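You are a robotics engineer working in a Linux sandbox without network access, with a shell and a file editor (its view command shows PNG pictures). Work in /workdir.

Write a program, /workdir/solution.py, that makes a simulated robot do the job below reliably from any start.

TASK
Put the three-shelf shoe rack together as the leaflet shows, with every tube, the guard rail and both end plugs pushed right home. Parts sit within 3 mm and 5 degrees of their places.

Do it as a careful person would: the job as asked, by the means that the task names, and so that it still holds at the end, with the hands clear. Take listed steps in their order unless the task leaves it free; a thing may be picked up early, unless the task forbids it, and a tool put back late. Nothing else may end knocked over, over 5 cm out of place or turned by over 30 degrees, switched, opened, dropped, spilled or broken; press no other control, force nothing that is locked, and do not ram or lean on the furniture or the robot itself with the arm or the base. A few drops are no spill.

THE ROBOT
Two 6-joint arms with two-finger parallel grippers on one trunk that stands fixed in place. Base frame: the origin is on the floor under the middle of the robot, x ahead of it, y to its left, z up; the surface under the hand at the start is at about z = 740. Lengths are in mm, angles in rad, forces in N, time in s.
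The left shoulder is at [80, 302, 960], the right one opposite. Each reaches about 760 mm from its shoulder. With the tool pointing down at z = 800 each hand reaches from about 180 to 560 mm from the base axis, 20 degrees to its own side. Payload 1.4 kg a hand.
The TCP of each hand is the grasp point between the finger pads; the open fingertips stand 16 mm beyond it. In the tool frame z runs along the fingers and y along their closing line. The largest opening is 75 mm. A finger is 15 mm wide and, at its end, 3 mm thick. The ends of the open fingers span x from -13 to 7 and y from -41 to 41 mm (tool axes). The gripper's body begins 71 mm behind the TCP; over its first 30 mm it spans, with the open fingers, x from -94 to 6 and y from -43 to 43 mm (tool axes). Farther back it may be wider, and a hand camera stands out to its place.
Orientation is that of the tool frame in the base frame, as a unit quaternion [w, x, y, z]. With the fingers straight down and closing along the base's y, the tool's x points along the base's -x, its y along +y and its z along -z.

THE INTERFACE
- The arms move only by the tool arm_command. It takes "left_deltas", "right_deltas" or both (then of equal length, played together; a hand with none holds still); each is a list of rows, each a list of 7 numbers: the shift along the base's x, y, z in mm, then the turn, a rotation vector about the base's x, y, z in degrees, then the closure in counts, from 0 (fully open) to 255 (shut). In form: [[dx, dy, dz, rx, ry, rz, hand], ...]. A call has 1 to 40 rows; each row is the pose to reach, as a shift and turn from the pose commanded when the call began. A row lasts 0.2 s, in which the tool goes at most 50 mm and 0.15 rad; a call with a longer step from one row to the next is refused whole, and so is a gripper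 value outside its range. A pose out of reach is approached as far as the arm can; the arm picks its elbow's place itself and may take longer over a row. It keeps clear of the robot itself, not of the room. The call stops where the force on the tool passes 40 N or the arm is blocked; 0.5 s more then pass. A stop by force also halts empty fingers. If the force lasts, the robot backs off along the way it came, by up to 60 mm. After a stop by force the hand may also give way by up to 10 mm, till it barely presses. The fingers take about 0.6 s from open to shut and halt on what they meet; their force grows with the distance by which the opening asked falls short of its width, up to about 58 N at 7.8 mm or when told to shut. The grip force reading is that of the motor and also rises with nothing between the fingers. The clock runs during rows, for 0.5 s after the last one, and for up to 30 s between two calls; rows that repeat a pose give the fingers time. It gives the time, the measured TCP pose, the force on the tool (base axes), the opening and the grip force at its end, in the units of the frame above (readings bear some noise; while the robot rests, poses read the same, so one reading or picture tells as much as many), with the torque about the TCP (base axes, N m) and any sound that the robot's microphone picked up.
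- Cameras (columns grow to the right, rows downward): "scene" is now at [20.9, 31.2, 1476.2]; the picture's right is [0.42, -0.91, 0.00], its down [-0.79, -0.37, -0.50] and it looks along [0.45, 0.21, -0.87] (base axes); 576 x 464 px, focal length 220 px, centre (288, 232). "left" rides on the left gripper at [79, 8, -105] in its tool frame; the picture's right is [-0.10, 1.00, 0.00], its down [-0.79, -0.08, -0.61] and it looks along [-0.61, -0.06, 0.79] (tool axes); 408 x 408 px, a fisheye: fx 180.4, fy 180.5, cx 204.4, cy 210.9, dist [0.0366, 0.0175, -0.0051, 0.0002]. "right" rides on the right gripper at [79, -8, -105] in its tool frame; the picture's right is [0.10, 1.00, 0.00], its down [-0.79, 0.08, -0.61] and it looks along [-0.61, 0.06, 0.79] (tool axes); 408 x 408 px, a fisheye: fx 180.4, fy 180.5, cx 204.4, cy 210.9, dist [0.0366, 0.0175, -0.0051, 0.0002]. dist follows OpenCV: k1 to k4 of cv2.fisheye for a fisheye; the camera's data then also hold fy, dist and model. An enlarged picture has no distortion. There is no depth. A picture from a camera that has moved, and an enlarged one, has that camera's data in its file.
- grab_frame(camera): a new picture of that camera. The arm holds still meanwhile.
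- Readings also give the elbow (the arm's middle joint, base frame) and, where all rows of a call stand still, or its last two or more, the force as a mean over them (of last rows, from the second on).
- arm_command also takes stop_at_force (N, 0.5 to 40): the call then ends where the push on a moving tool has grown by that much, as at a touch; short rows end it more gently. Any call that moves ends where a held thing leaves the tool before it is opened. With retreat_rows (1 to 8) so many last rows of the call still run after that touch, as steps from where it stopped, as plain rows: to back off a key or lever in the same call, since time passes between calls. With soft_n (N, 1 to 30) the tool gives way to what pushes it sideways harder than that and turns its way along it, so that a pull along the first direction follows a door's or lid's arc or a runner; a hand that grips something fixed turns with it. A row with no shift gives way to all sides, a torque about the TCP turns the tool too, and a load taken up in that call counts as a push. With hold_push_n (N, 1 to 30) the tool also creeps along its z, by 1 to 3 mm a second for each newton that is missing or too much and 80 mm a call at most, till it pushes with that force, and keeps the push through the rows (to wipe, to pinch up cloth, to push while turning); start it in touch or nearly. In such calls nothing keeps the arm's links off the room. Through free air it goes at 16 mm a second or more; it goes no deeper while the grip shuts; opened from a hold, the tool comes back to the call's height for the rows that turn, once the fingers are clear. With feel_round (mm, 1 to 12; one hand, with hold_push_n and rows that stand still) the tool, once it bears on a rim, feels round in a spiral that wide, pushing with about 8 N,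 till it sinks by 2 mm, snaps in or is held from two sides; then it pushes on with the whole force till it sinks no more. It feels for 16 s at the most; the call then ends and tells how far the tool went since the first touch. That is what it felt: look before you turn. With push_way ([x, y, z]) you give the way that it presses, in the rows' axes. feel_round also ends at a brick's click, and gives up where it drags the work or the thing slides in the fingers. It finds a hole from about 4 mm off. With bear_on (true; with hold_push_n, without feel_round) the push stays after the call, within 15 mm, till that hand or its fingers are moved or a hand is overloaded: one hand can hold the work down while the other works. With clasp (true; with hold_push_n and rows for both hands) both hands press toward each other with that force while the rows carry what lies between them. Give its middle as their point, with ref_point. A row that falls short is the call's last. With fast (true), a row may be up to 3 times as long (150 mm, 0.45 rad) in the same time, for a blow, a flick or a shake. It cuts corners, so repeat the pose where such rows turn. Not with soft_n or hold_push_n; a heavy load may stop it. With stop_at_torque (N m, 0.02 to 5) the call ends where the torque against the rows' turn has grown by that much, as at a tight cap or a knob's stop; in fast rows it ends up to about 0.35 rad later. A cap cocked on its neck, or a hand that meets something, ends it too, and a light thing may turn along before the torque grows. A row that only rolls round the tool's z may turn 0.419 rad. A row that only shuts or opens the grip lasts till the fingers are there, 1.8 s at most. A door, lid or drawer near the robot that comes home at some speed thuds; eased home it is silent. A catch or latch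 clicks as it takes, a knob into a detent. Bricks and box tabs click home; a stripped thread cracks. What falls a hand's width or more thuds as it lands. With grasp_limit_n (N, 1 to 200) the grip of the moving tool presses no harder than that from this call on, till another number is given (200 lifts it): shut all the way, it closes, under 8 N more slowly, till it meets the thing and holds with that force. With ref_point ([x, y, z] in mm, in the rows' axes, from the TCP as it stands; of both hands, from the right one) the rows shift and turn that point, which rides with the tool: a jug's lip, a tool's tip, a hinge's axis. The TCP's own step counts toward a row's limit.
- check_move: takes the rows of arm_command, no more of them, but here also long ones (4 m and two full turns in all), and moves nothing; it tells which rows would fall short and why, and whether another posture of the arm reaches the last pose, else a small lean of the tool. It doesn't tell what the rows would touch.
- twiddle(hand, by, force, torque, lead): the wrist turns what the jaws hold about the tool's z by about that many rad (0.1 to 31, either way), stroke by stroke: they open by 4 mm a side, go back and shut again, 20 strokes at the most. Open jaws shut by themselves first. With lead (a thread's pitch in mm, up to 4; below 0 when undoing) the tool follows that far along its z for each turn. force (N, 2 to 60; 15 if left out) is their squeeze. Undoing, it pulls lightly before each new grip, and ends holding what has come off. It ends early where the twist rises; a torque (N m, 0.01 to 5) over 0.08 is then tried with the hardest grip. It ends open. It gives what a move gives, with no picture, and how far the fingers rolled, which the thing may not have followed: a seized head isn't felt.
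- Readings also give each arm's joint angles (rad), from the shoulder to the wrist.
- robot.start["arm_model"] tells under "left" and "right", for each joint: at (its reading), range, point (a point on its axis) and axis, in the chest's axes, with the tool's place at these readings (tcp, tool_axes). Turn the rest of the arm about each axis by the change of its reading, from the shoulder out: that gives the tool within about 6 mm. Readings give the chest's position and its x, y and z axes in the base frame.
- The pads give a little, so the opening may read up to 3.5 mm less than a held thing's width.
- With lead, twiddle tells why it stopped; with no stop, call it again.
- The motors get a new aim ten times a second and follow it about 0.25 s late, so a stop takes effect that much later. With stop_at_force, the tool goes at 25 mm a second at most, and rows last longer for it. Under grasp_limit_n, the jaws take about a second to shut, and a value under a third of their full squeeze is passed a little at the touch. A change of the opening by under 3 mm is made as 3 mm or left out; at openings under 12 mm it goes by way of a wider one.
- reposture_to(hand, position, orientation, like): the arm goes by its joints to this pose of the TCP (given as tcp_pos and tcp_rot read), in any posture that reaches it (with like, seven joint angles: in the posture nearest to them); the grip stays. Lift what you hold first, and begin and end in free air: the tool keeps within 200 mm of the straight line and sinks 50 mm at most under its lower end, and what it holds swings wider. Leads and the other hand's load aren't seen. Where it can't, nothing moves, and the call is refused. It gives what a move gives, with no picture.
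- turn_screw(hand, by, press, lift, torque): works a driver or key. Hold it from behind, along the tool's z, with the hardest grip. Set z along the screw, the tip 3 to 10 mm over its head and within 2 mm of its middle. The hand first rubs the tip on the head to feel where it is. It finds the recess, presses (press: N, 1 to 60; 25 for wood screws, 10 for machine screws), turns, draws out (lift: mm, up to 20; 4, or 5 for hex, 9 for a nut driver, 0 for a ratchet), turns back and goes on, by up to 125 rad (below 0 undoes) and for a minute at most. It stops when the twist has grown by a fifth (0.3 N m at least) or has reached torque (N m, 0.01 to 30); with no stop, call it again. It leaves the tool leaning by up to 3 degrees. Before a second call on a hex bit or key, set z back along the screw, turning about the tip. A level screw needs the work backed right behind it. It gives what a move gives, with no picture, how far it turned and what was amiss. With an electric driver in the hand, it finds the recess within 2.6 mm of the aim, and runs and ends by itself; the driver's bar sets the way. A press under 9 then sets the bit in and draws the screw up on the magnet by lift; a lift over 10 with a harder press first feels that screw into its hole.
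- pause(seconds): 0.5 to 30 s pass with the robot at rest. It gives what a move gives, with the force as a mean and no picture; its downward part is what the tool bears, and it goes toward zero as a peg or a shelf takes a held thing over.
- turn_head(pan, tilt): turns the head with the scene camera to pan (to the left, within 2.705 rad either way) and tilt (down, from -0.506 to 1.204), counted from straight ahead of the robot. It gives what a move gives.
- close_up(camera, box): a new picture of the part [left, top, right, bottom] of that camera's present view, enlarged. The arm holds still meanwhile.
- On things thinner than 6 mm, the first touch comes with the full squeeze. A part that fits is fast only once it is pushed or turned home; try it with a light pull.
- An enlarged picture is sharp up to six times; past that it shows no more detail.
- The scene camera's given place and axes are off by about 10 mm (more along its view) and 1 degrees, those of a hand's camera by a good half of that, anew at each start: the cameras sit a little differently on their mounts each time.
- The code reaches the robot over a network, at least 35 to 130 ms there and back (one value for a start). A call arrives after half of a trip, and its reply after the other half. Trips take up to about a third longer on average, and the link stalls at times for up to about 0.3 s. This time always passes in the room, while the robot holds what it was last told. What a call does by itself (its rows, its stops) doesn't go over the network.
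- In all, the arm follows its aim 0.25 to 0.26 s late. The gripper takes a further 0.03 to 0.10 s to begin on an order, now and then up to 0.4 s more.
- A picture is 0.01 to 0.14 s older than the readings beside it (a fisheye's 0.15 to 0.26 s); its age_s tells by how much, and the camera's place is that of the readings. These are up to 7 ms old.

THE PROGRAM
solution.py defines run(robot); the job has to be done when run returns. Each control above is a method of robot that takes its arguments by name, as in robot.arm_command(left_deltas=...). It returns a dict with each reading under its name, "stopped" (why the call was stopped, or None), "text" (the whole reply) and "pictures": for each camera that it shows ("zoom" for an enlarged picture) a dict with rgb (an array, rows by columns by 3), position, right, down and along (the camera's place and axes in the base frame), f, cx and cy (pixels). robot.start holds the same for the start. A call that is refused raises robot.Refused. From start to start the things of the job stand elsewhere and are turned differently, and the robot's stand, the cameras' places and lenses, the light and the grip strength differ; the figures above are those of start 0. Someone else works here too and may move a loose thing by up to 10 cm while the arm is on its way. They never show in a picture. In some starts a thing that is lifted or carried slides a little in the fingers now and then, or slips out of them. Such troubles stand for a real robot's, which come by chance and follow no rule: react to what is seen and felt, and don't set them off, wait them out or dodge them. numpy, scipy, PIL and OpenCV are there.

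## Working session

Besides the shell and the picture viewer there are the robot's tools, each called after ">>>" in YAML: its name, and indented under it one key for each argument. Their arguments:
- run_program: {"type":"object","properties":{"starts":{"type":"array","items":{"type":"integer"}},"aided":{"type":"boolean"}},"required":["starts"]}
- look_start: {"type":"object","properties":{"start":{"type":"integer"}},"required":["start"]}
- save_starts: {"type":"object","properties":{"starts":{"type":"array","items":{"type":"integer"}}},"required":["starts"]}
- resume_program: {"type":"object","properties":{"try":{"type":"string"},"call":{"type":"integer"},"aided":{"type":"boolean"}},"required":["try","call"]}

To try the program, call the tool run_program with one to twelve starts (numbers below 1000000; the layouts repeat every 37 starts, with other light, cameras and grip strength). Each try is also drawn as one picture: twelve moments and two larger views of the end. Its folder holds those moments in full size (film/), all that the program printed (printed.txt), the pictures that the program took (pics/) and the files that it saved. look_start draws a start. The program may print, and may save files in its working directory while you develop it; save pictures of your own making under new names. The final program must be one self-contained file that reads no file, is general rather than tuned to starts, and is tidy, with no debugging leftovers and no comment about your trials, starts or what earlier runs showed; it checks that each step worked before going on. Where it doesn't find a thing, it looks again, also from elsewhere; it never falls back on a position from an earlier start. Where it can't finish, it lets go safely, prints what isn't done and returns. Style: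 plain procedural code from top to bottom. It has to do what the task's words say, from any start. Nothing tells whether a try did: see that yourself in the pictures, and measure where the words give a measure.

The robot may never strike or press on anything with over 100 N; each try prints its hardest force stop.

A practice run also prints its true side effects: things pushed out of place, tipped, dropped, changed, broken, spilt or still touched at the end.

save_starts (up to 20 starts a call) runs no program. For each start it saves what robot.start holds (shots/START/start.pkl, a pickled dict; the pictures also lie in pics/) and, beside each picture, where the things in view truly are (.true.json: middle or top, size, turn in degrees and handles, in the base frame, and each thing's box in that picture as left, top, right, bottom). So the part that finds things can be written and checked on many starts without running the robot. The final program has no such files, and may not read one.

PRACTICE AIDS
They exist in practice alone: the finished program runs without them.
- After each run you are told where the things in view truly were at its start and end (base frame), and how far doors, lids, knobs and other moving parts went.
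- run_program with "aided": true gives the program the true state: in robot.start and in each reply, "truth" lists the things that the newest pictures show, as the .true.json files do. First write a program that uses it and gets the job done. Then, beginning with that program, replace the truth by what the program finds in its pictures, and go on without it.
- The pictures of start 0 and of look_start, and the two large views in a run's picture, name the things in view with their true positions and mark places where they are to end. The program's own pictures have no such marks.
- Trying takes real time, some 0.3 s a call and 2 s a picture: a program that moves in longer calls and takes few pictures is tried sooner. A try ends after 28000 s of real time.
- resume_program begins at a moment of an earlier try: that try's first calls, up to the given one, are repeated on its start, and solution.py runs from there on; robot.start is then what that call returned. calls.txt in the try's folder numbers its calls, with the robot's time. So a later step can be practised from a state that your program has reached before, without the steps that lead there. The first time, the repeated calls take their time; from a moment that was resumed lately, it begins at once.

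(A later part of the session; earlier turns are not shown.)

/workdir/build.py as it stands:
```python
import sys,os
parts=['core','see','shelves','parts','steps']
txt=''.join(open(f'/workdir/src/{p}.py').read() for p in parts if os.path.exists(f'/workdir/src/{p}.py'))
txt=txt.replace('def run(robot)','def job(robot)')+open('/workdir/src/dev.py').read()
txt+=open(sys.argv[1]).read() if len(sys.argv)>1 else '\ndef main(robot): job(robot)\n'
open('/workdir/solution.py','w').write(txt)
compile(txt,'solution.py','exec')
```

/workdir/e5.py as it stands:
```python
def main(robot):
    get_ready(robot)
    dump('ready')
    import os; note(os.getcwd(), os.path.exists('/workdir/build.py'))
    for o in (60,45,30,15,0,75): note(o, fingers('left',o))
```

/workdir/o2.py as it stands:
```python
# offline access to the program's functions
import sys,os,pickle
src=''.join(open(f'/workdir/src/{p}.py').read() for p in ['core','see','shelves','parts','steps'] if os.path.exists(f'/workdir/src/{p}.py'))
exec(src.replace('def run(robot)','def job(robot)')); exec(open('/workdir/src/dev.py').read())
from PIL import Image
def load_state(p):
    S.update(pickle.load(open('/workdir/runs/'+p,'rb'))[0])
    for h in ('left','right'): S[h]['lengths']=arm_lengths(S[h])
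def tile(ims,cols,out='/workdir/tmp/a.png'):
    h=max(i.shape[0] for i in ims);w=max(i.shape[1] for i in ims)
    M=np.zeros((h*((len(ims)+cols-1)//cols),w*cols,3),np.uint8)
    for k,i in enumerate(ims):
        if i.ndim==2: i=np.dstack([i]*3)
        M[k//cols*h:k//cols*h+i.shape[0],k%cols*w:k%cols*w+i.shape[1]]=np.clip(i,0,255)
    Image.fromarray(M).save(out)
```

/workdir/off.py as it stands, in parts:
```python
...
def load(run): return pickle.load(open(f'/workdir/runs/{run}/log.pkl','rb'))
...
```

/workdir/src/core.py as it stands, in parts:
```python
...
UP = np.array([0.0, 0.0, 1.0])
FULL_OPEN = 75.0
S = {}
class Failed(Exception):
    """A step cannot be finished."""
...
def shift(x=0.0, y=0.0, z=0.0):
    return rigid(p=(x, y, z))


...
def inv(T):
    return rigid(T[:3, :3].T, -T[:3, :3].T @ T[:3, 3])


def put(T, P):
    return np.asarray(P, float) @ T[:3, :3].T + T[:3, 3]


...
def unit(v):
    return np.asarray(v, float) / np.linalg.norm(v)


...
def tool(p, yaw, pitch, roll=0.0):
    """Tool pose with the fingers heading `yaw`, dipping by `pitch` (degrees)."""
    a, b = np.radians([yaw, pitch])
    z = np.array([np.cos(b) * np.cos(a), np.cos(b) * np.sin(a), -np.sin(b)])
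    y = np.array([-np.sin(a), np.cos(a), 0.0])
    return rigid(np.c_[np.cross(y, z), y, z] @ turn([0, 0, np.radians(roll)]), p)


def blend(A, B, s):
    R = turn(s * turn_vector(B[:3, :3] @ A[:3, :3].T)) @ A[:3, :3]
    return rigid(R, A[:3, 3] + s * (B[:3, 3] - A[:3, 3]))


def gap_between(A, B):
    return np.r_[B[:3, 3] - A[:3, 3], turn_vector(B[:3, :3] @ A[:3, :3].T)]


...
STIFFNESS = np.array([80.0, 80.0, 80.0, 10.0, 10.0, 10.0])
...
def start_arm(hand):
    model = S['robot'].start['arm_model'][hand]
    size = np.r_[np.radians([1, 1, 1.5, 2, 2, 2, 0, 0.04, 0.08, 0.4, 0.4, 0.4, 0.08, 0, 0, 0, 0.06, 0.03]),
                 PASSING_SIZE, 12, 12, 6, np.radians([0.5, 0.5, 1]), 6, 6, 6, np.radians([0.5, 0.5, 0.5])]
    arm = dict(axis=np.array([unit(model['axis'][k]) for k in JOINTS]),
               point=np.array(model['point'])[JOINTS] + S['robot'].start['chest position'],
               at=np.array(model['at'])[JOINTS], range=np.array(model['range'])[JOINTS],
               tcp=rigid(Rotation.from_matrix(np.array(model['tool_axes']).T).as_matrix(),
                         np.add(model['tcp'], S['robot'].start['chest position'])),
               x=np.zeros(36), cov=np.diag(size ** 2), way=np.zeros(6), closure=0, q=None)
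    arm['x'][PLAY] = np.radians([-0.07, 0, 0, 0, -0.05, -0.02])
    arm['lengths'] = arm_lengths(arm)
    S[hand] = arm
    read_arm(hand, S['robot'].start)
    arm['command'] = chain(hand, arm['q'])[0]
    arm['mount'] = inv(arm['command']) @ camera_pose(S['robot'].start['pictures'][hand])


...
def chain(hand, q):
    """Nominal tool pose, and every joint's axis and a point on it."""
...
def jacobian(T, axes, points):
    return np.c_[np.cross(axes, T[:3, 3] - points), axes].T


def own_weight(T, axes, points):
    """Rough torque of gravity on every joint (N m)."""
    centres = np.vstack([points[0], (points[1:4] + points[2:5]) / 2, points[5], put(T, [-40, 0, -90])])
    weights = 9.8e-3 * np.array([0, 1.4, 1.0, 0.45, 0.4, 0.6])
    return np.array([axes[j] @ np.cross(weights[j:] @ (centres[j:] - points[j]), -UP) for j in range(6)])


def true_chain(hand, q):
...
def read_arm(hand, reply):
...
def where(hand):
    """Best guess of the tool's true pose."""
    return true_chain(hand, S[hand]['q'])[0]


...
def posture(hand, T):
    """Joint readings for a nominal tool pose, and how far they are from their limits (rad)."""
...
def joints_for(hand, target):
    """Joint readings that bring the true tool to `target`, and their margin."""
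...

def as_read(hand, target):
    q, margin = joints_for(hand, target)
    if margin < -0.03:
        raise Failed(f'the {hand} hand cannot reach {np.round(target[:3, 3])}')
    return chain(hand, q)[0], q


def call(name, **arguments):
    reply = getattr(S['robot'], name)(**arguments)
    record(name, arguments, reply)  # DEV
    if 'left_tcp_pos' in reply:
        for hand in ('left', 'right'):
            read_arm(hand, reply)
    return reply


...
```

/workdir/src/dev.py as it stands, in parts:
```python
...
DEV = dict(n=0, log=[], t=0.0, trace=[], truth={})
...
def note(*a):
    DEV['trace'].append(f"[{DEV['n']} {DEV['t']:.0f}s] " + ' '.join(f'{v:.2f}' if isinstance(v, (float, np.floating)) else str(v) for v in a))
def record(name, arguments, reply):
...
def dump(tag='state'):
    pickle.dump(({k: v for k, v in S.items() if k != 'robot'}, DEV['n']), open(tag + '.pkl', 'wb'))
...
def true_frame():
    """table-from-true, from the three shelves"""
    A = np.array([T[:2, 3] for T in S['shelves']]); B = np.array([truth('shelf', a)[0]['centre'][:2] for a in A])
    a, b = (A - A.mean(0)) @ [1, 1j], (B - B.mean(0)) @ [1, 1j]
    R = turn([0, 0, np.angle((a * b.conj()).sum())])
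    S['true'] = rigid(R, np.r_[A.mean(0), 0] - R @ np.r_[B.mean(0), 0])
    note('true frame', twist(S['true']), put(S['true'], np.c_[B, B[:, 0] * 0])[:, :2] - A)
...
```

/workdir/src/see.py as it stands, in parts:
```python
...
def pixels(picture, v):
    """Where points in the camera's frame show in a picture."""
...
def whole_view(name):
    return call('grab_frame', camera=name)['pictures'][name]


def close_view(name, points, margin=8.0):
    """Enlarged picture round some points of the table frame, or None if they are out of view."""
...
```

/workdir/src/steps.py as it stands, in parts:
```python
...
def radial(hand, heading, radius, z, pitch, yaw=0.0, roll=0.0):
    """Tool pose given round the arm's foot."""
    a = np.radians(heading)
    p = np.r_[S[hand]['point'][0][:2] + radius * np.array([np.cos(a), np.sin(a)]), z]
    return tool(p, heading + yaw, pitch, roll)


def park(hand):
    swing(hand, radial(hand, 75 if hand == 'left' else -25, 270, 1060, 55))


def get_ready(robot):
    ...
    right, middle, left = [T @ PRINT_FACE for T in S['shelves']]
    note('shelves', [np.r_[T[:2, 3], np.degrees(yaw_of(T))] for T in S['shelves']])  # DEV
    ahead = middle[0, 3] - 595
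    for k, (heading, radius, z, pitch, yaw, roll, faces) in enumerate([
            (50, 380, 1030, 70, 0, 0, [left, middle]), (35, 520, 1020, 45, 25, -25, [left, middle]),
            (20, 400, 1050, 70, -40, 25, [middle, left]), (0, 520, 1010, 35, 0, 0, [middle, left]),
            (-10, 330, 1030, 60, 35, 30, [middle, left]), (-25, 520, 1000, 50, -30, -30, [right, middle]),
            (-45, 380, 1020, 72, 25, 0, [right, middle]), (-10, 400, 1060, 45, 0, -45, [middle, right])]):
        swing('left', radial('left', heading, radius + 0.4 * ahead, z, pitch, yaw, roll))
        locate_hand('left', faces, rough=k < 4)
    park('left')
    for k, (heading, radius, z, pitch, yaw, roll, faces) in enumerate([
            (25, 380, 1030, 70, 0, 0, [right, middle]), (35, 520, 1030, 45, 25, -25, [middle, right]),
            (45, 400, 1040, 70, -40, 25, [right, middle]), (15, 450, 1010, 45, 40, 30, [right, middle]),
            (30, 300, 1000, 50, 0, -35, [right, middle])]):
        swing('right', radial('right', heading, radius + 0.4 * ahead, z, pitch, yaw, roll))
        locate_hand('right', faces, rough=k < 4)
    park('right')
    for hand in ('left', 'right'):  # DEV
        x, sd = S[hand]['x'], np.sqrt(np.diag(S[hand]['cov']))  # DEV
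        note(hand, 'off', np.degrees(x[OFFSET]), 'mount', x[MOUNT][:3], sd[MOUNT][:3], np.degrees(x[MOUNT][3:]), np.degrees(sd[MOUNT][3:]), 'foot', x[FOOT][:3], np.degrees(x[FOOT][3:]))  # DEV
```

View /workdir/tmp/a.png

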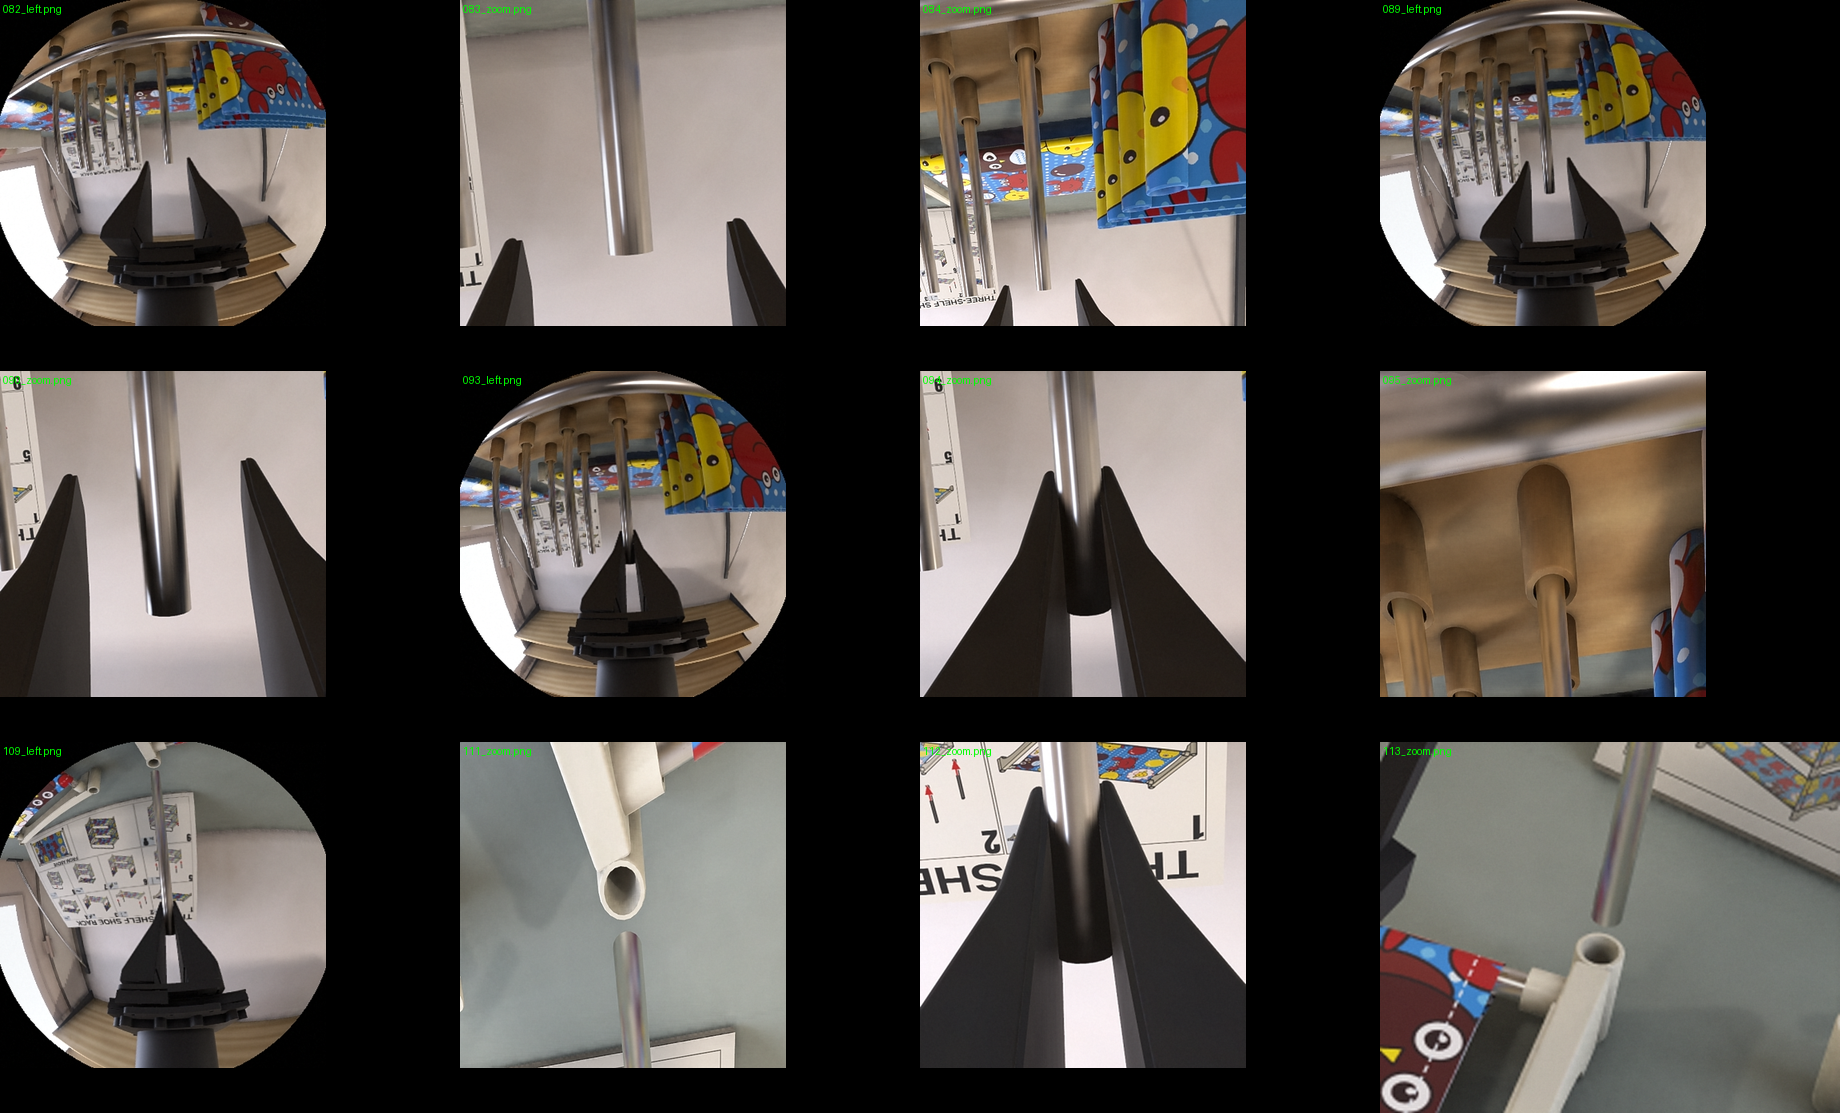

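```bash
cd /workdir; cp -r src tmp/src_v1; python3 - <<'E'
s=open('src/core.py').read()
i=s.index('def call(name')
head=s[:i]
head=head.replace("x=np.zeros(36), cov=np.diag(size ** 2), way=np.zeros(6), closure=0, q=None)","x=np.zeros(36), cov=np.diag(size ** 2), way=np.zeros(6), closure=0, q=None, held=None)")
head=head.replace('''def as_read(hand, target):
    q, margin = joints_for(hand, target)
    if margin < -0.03:
        raise Failed(f'the {hand} hand cannot reach {np.round(target[:3, 3])}')
    return chain(hand, q)[0], q
''','''def reach(hand, target):
    q, margin = joints_for(hand, target)
    if margin < -0.03:
        raise Failed(f'the {hand} hand cannot reach {np.round(target[:3, 3])}')
    return q
''')
open('src/core.py','w').write(head.rstrip()+'\n')
open('src/move.py','w').write('''

# ---------------------------------------------------------------- moving
# The joints are soft, so every row leads the wanted posture by what friction
# and the held weight will take away again.

FRICTION = np.array([2.0, 0.0, 2.5, 2.5, 4.0, 4.0]) / 1000


def call(name, **arguments):
    try:
        reply = getattr(S['robot'], name)(**arguments)
    except S['robot'].Refused as refusal:
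        raise Failed(f'{name} was refused: {refusal}')
    record(name, arguments, reply)  # DEV
    if 'left_tcp_pos' in reply:
        for hand in ('left', 'right'):
            read_arm(hand, reply)
    return reply


def play(hand, poses, **options):
    """Send the arm through poses, given as it reads them. Says whether it got through."""
    arm = S[hand]
    for first in range(0, len(poses), 40):
        part = poses[first:first + 40]
        steps = [gap_between(arm['command'], T) for T in part]
        rows = [[*map(float, s[:3]), *map(float, np.degrees(s[3:])), arm['closure']] for s in steps]
        reply = call('arm_command', **{hand + '_deltas': rows}, **options)
        arm['command'] = part[-1]
        if reply['stopped'] or 'out of reach' in reply['text']:
            arm['command'] = chain(hand, arm['q'])[0]
            return False
    return True


def give(hand, q, force, point):
    """How far the joints yield to the reaction of a force (N) that acts at a point of the tool."""
    T, axes, points = chain(hand, q)
    return jacobian(T @ shift(*point), axes, points)[:3].T @ force / 1000 / STIFFNESS


def drag(hand, q):
    """Each joint's lag from friction, and its sag under what the hand holds."""
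    held = S[hand]['held']
    friction = FRICTION + [0, 0.65e-3 * abs(own_weight(*chain(hand, q))[1]) + 1e-3 * 0.1, 0, 0, 0, 0]
    return friction, give(hand, q, held['weight'] * UP, held['centre']) if held else 0 * q


def follow(hand, path, touch=False, rest=1):
    """Take the joints along a list of postures. With `touch`, the way may end against something."""
    arm, last = S[hand], S[hand]['q']
    friction, sag = drag(hand, last)
    lead = posture(hand, arm['command'])[0] - last - sag
    way = np.clip(lead / friction, -1, 1)
    strain = lead - way * friction
    rows = []
    for k, q in enumerate(path):
        friction, sag = drag(hand, q)
        way, last = np.clip(way + (q - last) / 0.0006, -1, 1), q
        rows.append(q + friction * way + sag + strain * max(0, 1 - (k + 1) / min(len(path), 4)))
    through = play(hand, [chain(hand, q)[0] for q in rows + rows[-1:] * rest])
    if through and not touch:
        arm['command'] = chain(hand, arm['q'] + rows[-1] - last)[0]
    miss = gap_between(chain(hand, last)[0], chain(hand, arm['q'])[0])  # DEV
    DEV['log'][-1]['miss'] = miss  # DEV
    if np.linalg.norm(miss[:3]) > 4 and not touch: note('  missed by', hand, miss[:3], np.degrees(miss[3:]))  # DEV
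    return through


def paced(hand, path, pace):
    """Postures along path(0..1), eased at both ends, with the tool going at most `pace` mm a row."""
    s = np.linspace(0, 1, 25)
    poses = [chain(hand, path(v))[0] for v in s]
    steps = np.array([gap_between(A, B) for A, B in zip(poses, poses[1:])])
    cost = np.maximum(np.linalg.norm(steps[:, :3], axis=1), 320 * np.linalg.norm(steps[:, 3:], axis=1)) / pace
    done = np.r_[0, np.cumsum(cost + 1e-9)]
    count = int(np.ceil(done[-1]))
    share = np.cumsum(np.convolve(np.ones(count), np.ones(min(count, 3))))
    return [path(v) for v in np.interp(share / share[-1] * done[-1], done, s)]


def line(hand, target, pace=25.0, touch=False, rest=1):
    """Straight move of the true tool to `target`."""
    first, last = chain(hand, S[hand]['q'])[0], chain(hand, reach(hand, target))[0]
    return follow(hand, paced(hand, lambda s: posture(hand, blend(first, last, s))[0], pace), touch, rest)


def swing(hand, postures, pace=35.0):
    """Move by the joints through some postures."""
    corners = [S[hand]['q'], *postures]
    path = sum((paced(hand, lambda s: a + s * (b - a), pace) for a, b in zip(corners, corners[1:])), [])
    if not follow(hand, path):
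        raise Failed(f'the {hand} arm was stopped on its way')


def settle(hand, target, point=(0, 0, 0), within=(0.6, 1.5), tries=5, pace=12.0):
    """Work against friction till `point` of the tool is where `target` has it."""
    for _ in range(tries):
        now = where(hand)
        error = put(target, point) - put(now, point)
        upright = np.linalg.norm(gap_between(now, target)[3:]) < 0.008
        if np.linalg.norm(error[:2]) < within[0] and abs(error[2]) < within[1] and upright:
            break
        line(hand, shift(*error) @ now if upright else target, pace)
    return put(target, point) - put(where(hand), point)


def press(hand, force, point=(0, 0, 0), hold=3):
    """One push with so many newtons from where the tool stands, eased off again within the call."""
    q = S[hand]['q']
    first, rest = posture(hand, S[hand]['command'])[0], q + drag(hand, q)[1]
    last = rest + give(hand, q, force, point)
    rise = paced(hand, lambda s: first + s * (last - first), 25.0)
    fall = paced(hand, lambda s: last + s * (rest - last), 30.0)
    return play(hand, [chain(hand, p)[0] for p in rise + rise[-1:] * hold + fall + fall[-1:] * 2])


def fingers(hand, opening, rows=3):
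    S[hand]['closure'] = int(round(255 * (1 - opening / FULL_OPEN)))
    play(hand, [S[hand]['command']] * rows)
    return S[hand]['gap']


# ---------------------------------------------------------------- keeping clear
# Things are boxes in S['boxes']; the arm, and what it holds, is a set of balls.

FINGER_BALLS = np.array([[-3, 1, 8, 8], [-7, 2, -10, 10], [-14, 4, -30, 14], [-14, 12, -55, 18], [-50, 12, -58, 18]])
BODY_BALLS = np.array([[-22, 16, -92, 30], [-22, -16, -92, 30], [-66, 16, -92, 30], [-66, -16, -92, 30],
                       [-44, 0, -140, 38], [-44, 0, -190, 45]])
CAMERA_BALLS = np.array([[84, 8, -112, 20], [58, 8, -126, 10], [35, 8, -135, 10], [12, 8, -143, 10]])


def box(name, T, half):
    S['boxes'][name] = inv(T), np.array(half, float)


def block(name, low, high):
    box(name, shift(*np.add(low, high) / 2), np.subtract(high, low) / 2)


def balls(hand, q, gap, held):
    T, _, points, _ = true_chain(hand, q)
    finger = FINGER_BALLS + [0, gap / 2, 0, 0]
    own = np.vstack([finger, finger * [1, -1, 1, 1], BODY_BALLS, CAMERA_BALLS * [1, 1 if hand == 'left' else -1, 1, 1]]
                    + ([held['balls']] if held else []))
    links = np.vstack([np.linspace(points[2], points[3], 6), points[4]])
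    return np.vstack([put(T, own[:, :3]), links]), np.r_[own[:, 3], np.full(len(links), 45.0)]


def clearance(hand, q, gap, held=None, skip=()):
    """Least distance between the arm and the things round it."""
    centres, radii = balls(hand, q, gap, held)
    frames, halves = map(np.array, zip(*[b for name, b in S['boxes'].items() if name not in skip]))
    out = np.abs(centres @ frames[:, :3, :3].transpose(0, 2, 1) + frames[:, None, :3, 3]) - halves[:, None]
    return (np.linalg.norm(np.maximum(out, 0), axis=2) + np.minimum(out.max(2), 0) - radii).min()


def detours(hand, q):
    """The posture itself, and postures above it and nearer to the arm's foot."""
    T = chain(hand, q)[0]
    inward = unit((S[hand]['point'][0] - T[:3, 3]) * [1, 1, 0])
    found = [posture(hand, shift(*(rise * UP + back * inward)) @ T) for rise in (0, 40, 90, 160, 240, 320) for back in (0, 70, 150, 240, -90)]
    return [q] + [p for p, margin in found[1:] if margin > 0.02]


def route(hand, goal, room=22.0):
    """Shortest way to a posture, by at most two detours, that keeps `room` clear; else the roomiest."""
    arm = S[hand]
    starts, ends = detours(hand, arm['q']), detours(hand, goal)
    nodes, known = starts + ends, {}
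    at_ends = [clearance(hand, q, arm['gap'], arm['held']) for q in (arm['q'], goal)]

    def length(a, b):
        return np.linalg.norm((nodes[a] - nodes[b]) * [500, 500, 400, 200, 200, 100])

    def shortfall(a, b):
        if (a, b) not in known:
            worst = 0.0
            for s in np.linspace(0, 1, int(length(a, b) / 22) + 3):
                q = nodes[a] + s * (nodes[b] - nodes[a])
                need = min(room, *[c - 1 + 0.12 * np.linalg.norm((q - end) * 400) for c, end in zip(at_ends, (arm['q'], goal))])
                worst = max(worst, need - clearance(hand, q, arm['gap'], arm['held']))
                if worst > room:
                    break
            known[a, b] = worst
        return known[a, b]

    last = len(starts)
    ways = [[*dict.fromkeys([0, a, last + b, last])] for a in range(len(starts)) for b in range(len(ends))]
    best, least = None, room
    for way in sorted(ways, key=lambda way: sum(length(a, b) + 60 for a, b in zip(way, way[1:]))):
        legs = [*zip(way, way[1:])]
        if all(shortfall(*leg) < least - 1 for leg in legs[:1] + legs[:0:-1]):
            best, least = way, max(shortfall(*leg) for leg in legs)
            if least <= 1:
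                break
    if best is None or least > room - 5:
        raise Failed(f'the {hand} arm finds no free way')
    if least > 1: note('  tight route', least, at_ends)  # DEV
    return [nodes[k] for k in best[1:]]


def travel(hand, target, pace=35.0):
    swing(hand, route(hand, reach(hand, target)), pace)
''')
for f in ('build.py','o2.py'):
    t=open(f).read().replace("['core','see','shelves','parts','steps']","['core','move','see','shelves','parts','steps']"); open(f,'w').write(t)
t=open('src/steps.py').read()
t=t.replace("swing(hand, radial(hand, 75 if hand == 'left' else -25, 270, 1060, 55))","travel(hand, radial(hand, 75 if hand == 'left' else -25, 270, 1060, 55))")
t=t.replace("swing('left', radial","travel('left', radial").replace("swing('right', radial","travel('right', radial")
t=t.replace("    for hand in ('left', 'right'):\n        start_arm(hand)","    S['boxes'] = {}\n    block('unknown', (180, -700, 0), (1200, 1200, 900))\n    for hand in ('left', 'right'):\n        start_arm(hand)")
open('src/steps.py','w').write(t)
E
cat > e12.py <<'E'
def main(robot):
    get_ready(robot)
    whole_view('scene')
    if DEV['truth']: true_frame()
    dump('ready')
    note('ready at call', DEV['n'])
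    R, M, L = S['shelves']
    x1 = M[0, 3] - 125
    for y in np.linspace(R[1, 3] + 220, L[1, 3] - 200, 4):
        close_view('scene', [[x, y + dy, z] for x in (x1 - 240, x1 - 20) for dy in (-75, 75) for z in (760, 916)], 0)
E
python3 build.py e12.py; python3 - <<'E'
import pickle,numpy as np,glob
for k in range(20):
    s=pickle.load(open(f'/workdir/shots/{k}/start.pkl','rb'))
    print(k,s['left_tcp_pos'],s['right_tcp_pos'],s['chest position'])
E
```

```text
0 [264.2, 330.2, 1015.5] [269.1, 46.5, 977.4] [-0.1, 0.2, 960.0]
1 [297.4, 366.2, 979.1] [269.8, 45.4, 977.4] [0.0, -0.1, 959.8]
2 [298.8, 416.7, 1003.6] [270.0, 40.9, 977.7] [0.0, 0.1, 959.8]
3 [158.1, 538.6, 1008.5] [271.9, 20.5, 977.8] [0.1, 0.1, 959.8]
4 [334.6, 350.8, 978.8] [271.8, 18.0, 978.4] [-0.0, -0.0, 960.0]
5 [263.2, 370.4, 979.4] [269.6, 43.2, 977.3] [0.2, 0.0, 960.0]
6 [158.5, 540.9, 1002.2] [271.1, 27.5, 978.0] [0.1, 0.1, 960.2]
7 [248.1, 361.2, 1017.1] [273.4, 9.5, 977.8] [0.0, 0.0, 959.9]
8 [284.5, 357.8, 1009.0] [306.2, -300.5, 1008.9] [-0.0, 0.1, 960.0]
9 [296.1, 343.1, 979.5] [271.7, 23.3, 978.4] [0.0, -0.1, 960.2]
10 [329.6, 361.3, 979.0] [267.2, 49.9, 976.7] [-0.0, 0.1, 960.0]
11 [242.8, 363.5, 979.2] [272.0, 26.4, 978.8] [-0.1, 0.1, 959.9]
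12 [158.8, 542.5, 979.9] [271.2, 29.6, 977.6] [0.1, -0.1, 960.0]
13 [158.9, 539.4, 979.0] [267.4, 49.1, 977.0] [0.1, -0.0, 959.8]
14 [289.4, 363.4, 979.4] [271.6, 26.3, 977.5] [-0.0, 0.0, 960.0]
15 [267.5, 404.0, 979.3] [272.6, 29.9, 977.6] [0.1, 0.1, 959.9]
16 [286.3, 355.0, 1011.6] [306.7, -301.7, 1011.4] [0.0, 0.1, 960.0]
17 [298.5, 376.1, 979.4] [271.1, 35.6, 977.5] [-0.0, -0.0, 960.1]
18 [327.1, 410.3, 978.5] [269.9, 43.2, 977.6] [-0.1, 0.1, 960.0]
19 [295.5, 438.2, 979.3] [272.4, 51.4, 976.9] [-0.0, -0.0, 960.0]
```

>>> run_program:
  starts: [0,3,7,8,16]
  aided: true

```text
start 0: the program ran to its end; ended at 79 s after 63 calls; force stops 0; side effects: none; picture: runs/023_start0/film.png
truly, at the start (base frame, mm): printed rack shelf middle [596.0, 337.0, 759.0], turned -91.0 degrees; printed rack shelf middle [506.0, 748.0, 759.0], turned -1.0 degrees; printed rack shelf middle [500.0, -70.0, 759.0], turned 0.0 degrees; upright rack tube middle [359.0, 294.0, 833.0], turned -90.0 degrees; upright rack tube middle [359.0, 243.0, 833.0], turned -90.0 degrees; upright rack tube middle [359.0, 191.0, 833.0], turned -90.0 degrees; upright rack tube middle [359.0, 138.0, 833.0], turned -90.0 degrees; upright rack tube middle [415.0, 294.0, 833.0], turned -90.0 degrees; upright rack tube middle [415.0, 242.0, 833.0], turned -90.0 degrees; upright rack tube middle [415.0, 191.0, 833.0], turned -90.0 degrees; upright rack tube middle [415.0, 138.0, 833.0], turned -90.0 degrees; stiff rack panel middle [309.0, 465.0, 812.0], turned -90.0 degrees; stiff rack panel middle [346.0, 465.0, 812.0], turned -90.0 degrees; stiff rack panel middle [383.0, 465.0, 812.0], turned -90.0 degrees; stiff rack panel middle [420.0, 465.0, 812.0], turned -90.0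 degrees; rack end plug middle [309.0, 260.0, 766.0], turned -90.0 degrees
truly, at the end (base frame, mm): printed rack shelf middle [596.0, 337.0, 759.0], turned -91.0 degrees; printed rack shelf middle [506.0, 748.0, 759.0], turned -1.0 degrees; printed rack shelf middle [500.0, -70.0, 759.0], turned 0.0 degrees; upright rack tube middle [359.0, 294.0, 833.0], turned -90.0 degrees; upright rack tube middle [359.0, 243.0, 833.0], turned -90.0 degrees; upright rack tube middle [359.0, 191.0, 833.0], turned -90.0 degrees; upright rack tube middle [359.0, 138.0, 833.0], turned -90.0 degrees; upright rack tube middle [415.0, 294.0, 833.0], turned -90.0 degrees; upright rack tube middle [415.0, 242.0, 833.0], turned -90.0 degrees; upright rack tube middle [415.0, 191.0, 833.0], turned -90.0 degrees; upright rack tube middle [415.0, 138.0, 833.0], turned -90.0 degrees; stiff rack panel middle [309.0, 465.0, 812.0], turned -90.0 degrees; stiff rack panel middle [346.0, 465.0, 812.0], turned -90.0 degrees; stiff rack panel middle [383.0, 465.0, 812.0], turned -90.0 degrees; stiff rack panel middle [420.0, 465.0, 812.0], turned -90.0 degrees; bent guard rail middle [271.0, 340.0, 792.0], turned -90.0 degrees

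start 3: the program ran to its end; ended at 83 s after 62 calls; force stops 0; side effects: none; picture: runs/023_start3/film.png
truly, at the start (base frame, mm): printed rack shelf middle [606.0, 352.0, 759.0], turned -88.0 degrees; printed rack shelf middle [496.0, 759.0, 759.0], turned 2.0 degrees; printed rack shelf middle [500.0, -70.0, 759.0], turned 0.0 degrees; upright rack tube middle [359.0, 294.0, 833.0], turned -90.0 degrees; upright rack tube middle [359.0, 243.0, 833.0], turned -90.0 degrees; upright rack tube middle [359.0, 191.0, 833.0], turned -90.0 degrees; upright rack tube middle [359.0, 138.0, 833.0], turned -90.0 degrees; upright rack tube middle [415.0, 294.0, 833.0], turned -90.0 degrees; upright rack tube middle [415.0, 242.0, 833.0], turned -90.0 degrees; upright rack tube middle [415.0, 191.0, 833.0], turned -90.0 degrees; upright rack tube middle [415.0, 138.0, 833.0], turned -90.0 degrees; stiff rack panel middle [309.0, 465.0, 812.0], turned -90.0 degrees; stiff rack panel middle [346.0, 465.0, 812.0], turned -90.0 degrees; stiff rack panel middle [383.0, 465.0, 812.0], turned -90.0 degrees; stiff rack panel middle [420.0, 465.0, 812.0], turned -90.0 degrees; rack end plug middle [309.0, 260.0, 766.0], turned -90.0 degrees
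truly, at the end (base frame, mm): printed rack shelf middle [606.0, 352.0, 759.0], turned -88.0 degrees; printed rack shelf middle [496.0, 759.0, 759.0], turned 2.0 degrees; printed rack shelf middle [500.0, -70.0, 759.0], turned 0.0 degrees; upright rack tube middle [359.0, 294.0, 833.0], turned -90.0 degrees; upright rack tube middle [359.0, 243.0, 833.0], turned -90.0 degrees; upright rack tube middle [359.0, 191.0, 833.0], turned -90.0 degrees; upright rack tube middle [359.0, 138.0, 833.0], turned -90.0 degrees; upright rack tube middle [415.0, 294.0, 833.0], turned -90.0 degrees; upright rack tube middle [415.0, 242.0, 833.0], turned -90.0 degrees; upright rack tube middle [415.0, 191.0, 833.0], turned -90.0 degrees; upright rack tube middle [415.0, 138.0, 833.0], turned -90.0 degrees; stiff rack panel middle [309.0, 465.0, 812.0], turned -90.0 degrees; stiff rack panel middle [346.0, 465.0, 812.0], turned -90.0 degrees; stiff rack panel middle [383.0, 465.0, 812.0], turned -90.0 degrees; stiff rack panel middle [420.0, 465.0, 812.0], turned -90.0 degrees; bent guard rail middle [271.0, 340.0, 792.0], turned -90.0 degrees

start 7: the program ran to its end; ended at 85 s after 62 calls; force stops 0; side effects: none; picture: runs/023_start7/film.png
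truly, at the start (base frame, mm): printed rack shelf middle [645.0, 340.0, 759.0], turned -90.0 degrees; printed rack shelf middle [550.0, 750.0, 759.0], turned 0.0 degrees; printed rack shelf middle [550.0, -70.0, 759.0], turned 0.0 degrees; upright rack tube middle [409.0, 294.0, 833.0], turned -90.0 degrees; upright rack tube middle [409.0, 243.0, 833.0], turned -90.0 degrees; upright rack tube middle [409.0, 191.0, 833.0], turned -90.0 degrees; upright rack tube middle [409.0, 138.0, 833.0], turned -90.0 degrees; upright rack tube middle [465.0, 294.0, 833.0], turned -90.0 degrees; upright rack tube middle [465.0, 242.0, 833.0], turned -90.0 degrees; upright rack tube middle [465.0, 191.0, 833.0], turned -90.0 degrees; upright rack tube middle [465.0, 138.0, 833.0], turned -90.0 degrees; stiff rack panel middle [359.0, 465.0, 812.0], turned -90.0 degrees; stiff rack panel middle [396.0, 465.0, 812.0], turned -90.0 degrees; stiff rack panel middle [433.0, 465.0, 812.0], turned -90.0 degrees; stiff rack panel middle [470.0, 465.0, 812.0], turned -90.0 degrees; rack end plug middle [359.0, 260.0, 766.0], turned -90.0 degrees
truly, at the end (base frame, mm): printed rack shelf middle [645.0, 340.0, 759.0], turned -90.0 degrees; printed rack shelf middle [550.0, 750.0, 759.0], turned 0.0 degrees; printed rack shelf middle [550.0, -70.0, 759.0], turned 0.0 degrees; upright rack tube middle [409.0, 294.0, 833.0], turned -90.0 degrees; upright rack tube middle [409.0, 243.0, 833.0], turned -90.0 degrees; upright rack tube middle [409.0, 191.0, 833.0], turned -90.0 degrees; upright rack tube middle [409.0, 138.0, 833.0], turned -90.0 degrees; upright rack tube middle [465.0, 294.0, 833.0], turned -90.0 degrees; upright rack tube middle [465.0, 242.0, 833.0], turned -90.0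 degrees; upright rack tube middle [465.0, 191.0, 833.0], turned -90.0 degrees; upright rack tube middle [465.0, 138.0, 833.0], turned -90.0 degrees; stiff rack panel middle [359.0, 465.0, 812.0], turned -90.0 degrees; stiff rack panel middle [396.0, 465.0, 812.0], turned -90.0 degrees; stiff rack panel middle [433.0, 465.0, 812.0], turned -90.0 degrees; stiff rack panel middle [470.0, 465.0, 812.0], turned -90.0 degrees; bent guard rail middle [321.0, 340.0, 792.0], turned -90.0 degrees

start 8: the program ran to its end; ended at 81 s after 61 calls; force stops 0; side effects: none; picture: runs/023_start8/film.png
truly, at the start (base frame, mm): printed rack shelf middle [501.0, 358.0, 759.0], turned -88.0 degrees; printed rack shelf middle [400.0, 750.0, 759.0], turned 0.0 degrees; printed rack shelf middle [410.0, -70.0, 759.0], turned 0.0 degrees; upright rack tube middle [261.0, 304.0, 833.0], turned -91.0 degrees; upright rack tube middle [260.0, 252.0, 833.0], turned -91.0 degrees; upright rack tube middle [260.0, 200.0, 833.0], turned -91.0 degrees; upright rack tube middle [259.0, 148.0, 833.0], turned -91.0 degrees; upright rack tube middle [317.0, 303.0, 833.0], turned -91.0 degrees; upright rack tube middle [316.0, 251.0, 833.0], turned -91.0 degrees; upright rack tube middle [316.0, 200.0, 833.0], turned -91.0 degrees; upright rack tube middle [315.0, 147.0, 833.0], turned -91.0 degrees; stiff rack panel middle [213.0, 475.0, 812.0], turned -91.0 degrees; stiff rack panel middle [250.0, 476.0, 812.0], turned -91.0 degrees; stiff rack panel middle [287.0, 474.0, 812.0], turned -91.0 degrees; stiff rack panel middle [324.0, 474.0, 812.0], turned -91.0 degrees; rack end plug middle [210.0, 270.0, 766.0], turned -91.0 degrees
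truly, at the end (base frame, mm): printed rack shelf middle [501.0, 358.0, 759.0], turned -88.0 degrees; printed rack shelf middle [400.0, 750.0, 759.0], turned 0.0 degrees; printed rack shelf middle [410.0, -70.0, 759.0], turned 0.0 degrees; upright rack tube middle [261.0, 304.0, 833.0], turned -91.0 degrees; upright rack tube middle [260.0, 252.0, 833.0], turned -91.0 degrees; upright rack tube middle [260.0, 200.0, 833.0], turned -91.0 degrees; upright rack tube middle [259.0, 148.0, 833.0], turned -91.0 degrees; upright rack tube middle [317.0, 303.0, 833.0], turned -91.0 degrees; upright rack tube middle [316.0, 251.0, 833.0], turned -91.0 degrees; upright rack tube middle [316.0, 200.0, 833.0], turned -91.0 degrees; upright rack tube middle [315.0, 147.0, 833.0], turned -91.0 degrees; stiff rack panel middle [213.0, 475.0, 812.0], turned -91.0 degrees; stiff rack panel middle [250.0, 476.0, 812.0], turned -91.0 degrees; stiff rack panel middle [287.0, 474.0, 812.0], turned -91.0 degrees; stiff rack panel middle [324.0, 474.0, 812.0], turned -91.0 degrees; rack end plug middle [210.0, 270.0, 766.0], turned -91.0 degrees

start 16: the program ran to its end; ended at 80 s after 61 calls; force stops 0; side effects: none; picture: runs/023_start16/film.png
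truly, at the start (base frame, mm): printed rack shelf middle [551.0, 353.0, 759.0], turned -93.0 degrees; printed rack shelf middle [479.0, 768.0, 759.0], turned -3.0 degrees; printed rack shelf middle [452.0, -65.0, 759.0], turned 0.0 degrees; upright rack tube middle [309.0, 294.0, 833.0], turned -90.0 degrees; upright rack tube middle [309.0, 243.0, 833.0], turned -90.0 degrees; upright rack tube middle [309.0, 191.0, 833.0], turned -90.0 degrees; upright rack tube middle [309.0, 139.0, 833.0], turned -90.0 degrees; upright rack tube middle [365.0, 294.0, 833.0], turned -90.0 degrees; upright rack tube middle [365.0, 242.0, 833.0], turned -90.0 degrees; upright rack tube middle [365.0, 191.0, 833.0], turned -90.0 degrees; upright rack tube middle [365.0, 138.0, 833.0], turned -90.0 degrees; stiff rack panel middle [261.0, 465.0, 813.0], turned -85.0 degrees; stiff rack panel middle [296.0, 465.0, 812.0], turned -90.0 degrees; stiff rack panel middle [333.0, 465.0, 812.0], turned -90.0 degrees; stiff rack panel middle [370.0, 465.0, 812.0], turned -90.0 degrees; rack end plug middle [259.0, 260.0, 766.0], turned -90.0 degrees
truly, at the end (base frame, mm): printed rack shelf middle [551.0, 353.0, 759.0], turned -93.0 degrees; printed rack shelf middle [479.0, 768.0, 759.0], turned -3.0 degrees; printed rack shelf middle [452.0, -65.0, 759.0], turned 0.0 degrees; upright rack tube middle [309.0, 294.0, 833.0], turned -90.0 degrees; upright rack tube middle [309.0, 243.0, 833.0], turned -90.0 degrees; upright rack tube middle [309.0, 191.0, 833.0], turned -90.0 degrees; upright rack tube middle [309.0, 139.0, 833.0], turned -90.0 degrees; upright rack tube middle [365.0, 294.0, 833.0], turned -90.0 degrees; upright rack tube middle [365.0, 242.0, 833.0], turned -90.0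 degrees; upright rack tube middle [365.0, 191.0, 833.0], turned -90.0 degrees; upright rack tube middle [365.0, 138.0, 833.0], turned -90.0 degrees; stiff rack panel middle [261.0, 465.0, 813.0], turned -85.0 degrees; stiff rack panel middle [296.0, 465.0, 812.0], turned -90.0 degrees; stiff rack panel middle [333.0, 465.0, 812.0], turned -90.0 degrees; stiff rack panel middle [370.0, 465.0, 812.0], turned -90.0 degrees; rack end plug middle [259.0, 260.0, 766.0], turned -90.0 degrees
```

```bash
cd /workdir; for d in runs/023*; do echo == $d; grep -v "see_shelf\|search\|locate" $d/trace.txt | cut -c1-260; done
```

```text
== runs/023_start0
[10 9s] level [-0.16 -0.16 -0.22 -0.21  0.46 -0.18  0.8   0.16 -0.1  -0.16 -0.08 -0.14]
[13 9s] shelves [array([510.46, -62.48,  -0.43]), array([609.95, 344.26, -91.06]), array([522.46, 755.78,  -1.08])]
[58 79s] left off [ 0.12  0.48 -0.42 -2.51 -0.81  1.25] mount [  3.28   0.4  -13.59] [1.23 0.95 0.81] [-0.1  -0.3  -0.43] [0.12 0.31 0.39] foot [ 0.38 12.   -1.05] [-0.12 -0.73 -0.01]
[58 79s] right off [-0.27  0.48  0.44  1.58 -2.13 -0.46] mount [-0.94 -2.78 -0.04] [1.27 1.2  1.19] [0.12 0.05 0.05] [0.11 0.31 0.39] foot [17.74  7.06 -0.4 ] [-0.19 -0.63 -0.65]
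[59 79s] true frame [11.17 11.41  0.    0.    0.   -0.01] [[ 0.19  0.26]
 [-0.33 -0.19]
 [ 0.14 -0.07]]
[59 79s] ready at call 59
== runs/023_start16
[10 8s] level [-0.04 -0.19  0.01 -0.14  0.38 -0.2   0.48 -0.1   0.01 -0.2   0.11 -0.1 ]
[13 8s] shelves [array([442.31, -74.86,  -1.01]), array([547.  , 342.2 , -93.87]), array([479.85, 757.75,  -3.87])]
[34 46s]   missed by left [ 2.85 -2.8  -2.08] [ 0.14  0.31 -0.02]
[56 80s] left off [ 0.47  0.54  0.74  2.15  0.8  -4.59] mount [-0.84  5.33 -5.78] [1.24 1.19 0.94] [0.65 0.21 0.54] [0.13 0.31 0.39] foot [ 5.6  -9.12 -0.18] [-0.19 -0.64 -0.49]
[56 80s] right off [-0.46  0.01  0.29  0.79 -0.89  2.5 ] mount [  3.02   2.65 -12.74] [1.35 1.3  1.33] [-0.31  0.11  0.23] [0.12 0.31 0.39] foot [ -9.87 -10.04   2.19] [-0.12 -0.1  -0.45]
[57 80s] true frame [-8.67 -4.06  0.    0.    0.   -0.01] [[ 0.16  0.12]
 [-0.27 -0.22]
 [ 0.11  0.1 ]]
[57 80s] ready at call 57
== runs/023_start3
[10 9s] level [ 0.13  0.1   0.04  0.02 -0.19 -0.13 -0.15 -0.09 -0.14  0.01  0.12  0.27]
[13 9s] shelves [array([509.55, -70.32,  -0.68]), array([620.27, 351.06, -88.61]), array([515.11, 758.47,   1.5 ])]
[57 82s] left off [-0.28  0.77 -0.39  1.39 -4.63  0.31] mount [ 2.17 -3.05  3.17] [1.19 0.97 0.8 ] [0.61 0.3  0.19] [0.11 0.31 0.39] foot [18.05 10.08 -2.95] [ 0.01 -0.72  0.37]
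[57 82s] right off [-0.42  0.23 -0.15  0.58 -0.35 -1.27] mount [ 6.59  3.1  11.45] [1.3  1.25 1.27] [-0.26 -0.09 -0.33] [0.12 0.31 0.39] foot [ 8.45  4.36 -2.67] [-0.15 -0.48 -0.46]
[58 82s] true frame [10.39  5.5   0.    0.    0.   -0.01] [[ 0.01  0.13]
 [ 0.1  -0.48]
 [-0.11  0.34]]
[58 82s] ready at call 58
== runs/023_start7
[10 9s] level [-0.13 -0.07 -0.18 -0.11  0.45 -0.07  0.52 -0.   -0.06 -0.19 -0.02 -0.15]
[13 9s] shelves [array([552.15, -80.75,  -0.16]), array([648.58, 329.38, -90.16]), array([554.61, 739.6 ,  -0.18])]
[57 84s] left off [ 0.02  1.34  0.55  2.92 -1.39 -0.93] mount [1.59 5.55 1.24] [1.17 0.91 0.78] [0.23 0.33 0.27] [0.11 0.31 0.39] foot [17.29 -8.07 -0.02] [-0.17 -1.3   0.29]
[57 84s] right off [-0.07  0.8  -0.06  1.99 -0.56 -0.25] mount [ 3.37  0.   -1.99] [1.3  1.25 1.25] [ 0.52 -0.2  -0.23] [0.11 0.31 0.39] foot [  8.77 -13.07   0.05] [-0.27 -0.71 -0.08]
[58 84s] true frame [ 2.45 -8.88  0.    0.    0.   -0.  ] [[ 0.09  0.25]
 [-0.13 -0.16]
 [ 0.05 -0.1 ]]
[58 84s] ready at call 58
== runs/023_start8
[10 8s] level [-0.12 -0.09 -0.16 -0.13  0.43 -0.19  0.62 -0.   -0.04 -0.22  0.05 -0.13]
[13 8s] shelves [array([402.62, -71.08,  -0.01]), array([493.93, 357.3 , -87.77]), array([392.7 , 749.32,   0.04])]
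[56 80s] left off [-0.07  0.05  0.09  0.2  -1.41  3.42] mount [ -1.69  -3.15 -12.01] [1.28 1.16 0.91] [ 0.05  0.22 -0.07] [0.14 0.31 0.39] foot [-6.42  4.26 -2.08] [ 0.29 -0.2   0.1 ]
[56 80s] right off [-0.27  0.82 -0.57  0.03 -1.68 -1.06] mount [0.74 7.79 4.23] [1.33 1.32 1.4 ] [0.54 0.28 0.08] [0.12 0.31 0.39] foot [-9.75 -3.86 -0.35] [-0.39 -0.76 -0.22]
[57 80s] true frame [-7.28 -0.79  0.    0.    0.   -0.  ] [[ 0.1   0.26]
 [-0.18 -0.13]
 [ 0.08 -0.13]]
[57 80s] ready at call 57
```

```bash
cd /workdir; cat >> o2.py <<'E'
import json,glob
def pics(run):
    """pictures of a run, in order, with call number n, C (camera-from-table), tool poses"""
    log=pickle.load(open(f'/workdir/runs/{run}/log.pkl','rb'))
    es=[e for e in log if 'pic' in e]
    fs=sorted(glob.glob(f'/workdir/runs/{run}/pics/*.png'),key=lambda f:int(os.path.basename(f).split('_')[0]))
    fs=[f for f in fs if not os.path.basename(f).startswith('000')]
    fs=fs[len(fs)-len(es):]
    out=[]
    for e,f in zip(es,fs):
        p=dict(e['pic']);p['rgb']=np.array(Image.open(f).convert('RGB'));p['n']=e['n'];p['C']=e.get('C');p['tool']=e.get('tool');p['file']=f;p['truth']=e.get('truth');out.append(p)
    return out
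def load_log(run): return pickle.load(open(f'/workdir/runs/{run}/log.pkl','rb'))
def mark(p,P,im=None,col=(0,255,0),r=2,C=None):
    im=p['rgb'].copy() if im is None else im
    for u in pixels(p,put(p['C'] if C is None else C,np.reshape(P,(-1,3)))):
        if np.abs(u).max()<5000: cv2.circle(im,tuple(int(round(v*16-8)) for v in u),int(r*16),col,1,cv2.LINE_AA,4)
    return im
E
cat > tmp/t.py <<'E'
exec(open('/workdir/o2.py').read())
ims=[]
for r in ('023_start8','023_start16'):
    P=pics(r)
    ims+=[cv2.resize(p['rgb'],None,fx=0.7,fy=0.7,interpolation=cv2.INTER_AREA) for p in P[-4:]]
    print([(p['n'],p['f'],p['rgb'].shape) for p in P[-4:]])
    m=np.array([e['miss'] for e in load_log(r) if 'miss' in e]); print(m[:,:3].std(0),np.degrees(m[:,3:]).std(0),m[:,:3].mean(0))
tile(ims,4)
E
python3 tmp/t.py
```

```text
[(58, 942.0, (464, 576, 3)), (59, 1000.3, (464, 576, 3)), (60, 1056.4, (464, 576, 3)), (61, 1119.2, (464, 576, 3))]
[1.2 0.9 1.3] [0.37 0.24 0.29] [ 0.16  0.1  -0.19]
[(58, 1004.1, (464, 576, 3)), (59, 1072.2, (464, 576, 3)), (60, 1139.8, (464, 576, 3)), (61, 1204.9, (464, 576, 3))]
[1.57 1.51 1.66] [0.23 0.25 0.32] [ 0.    0.02 -0.1 ]
```

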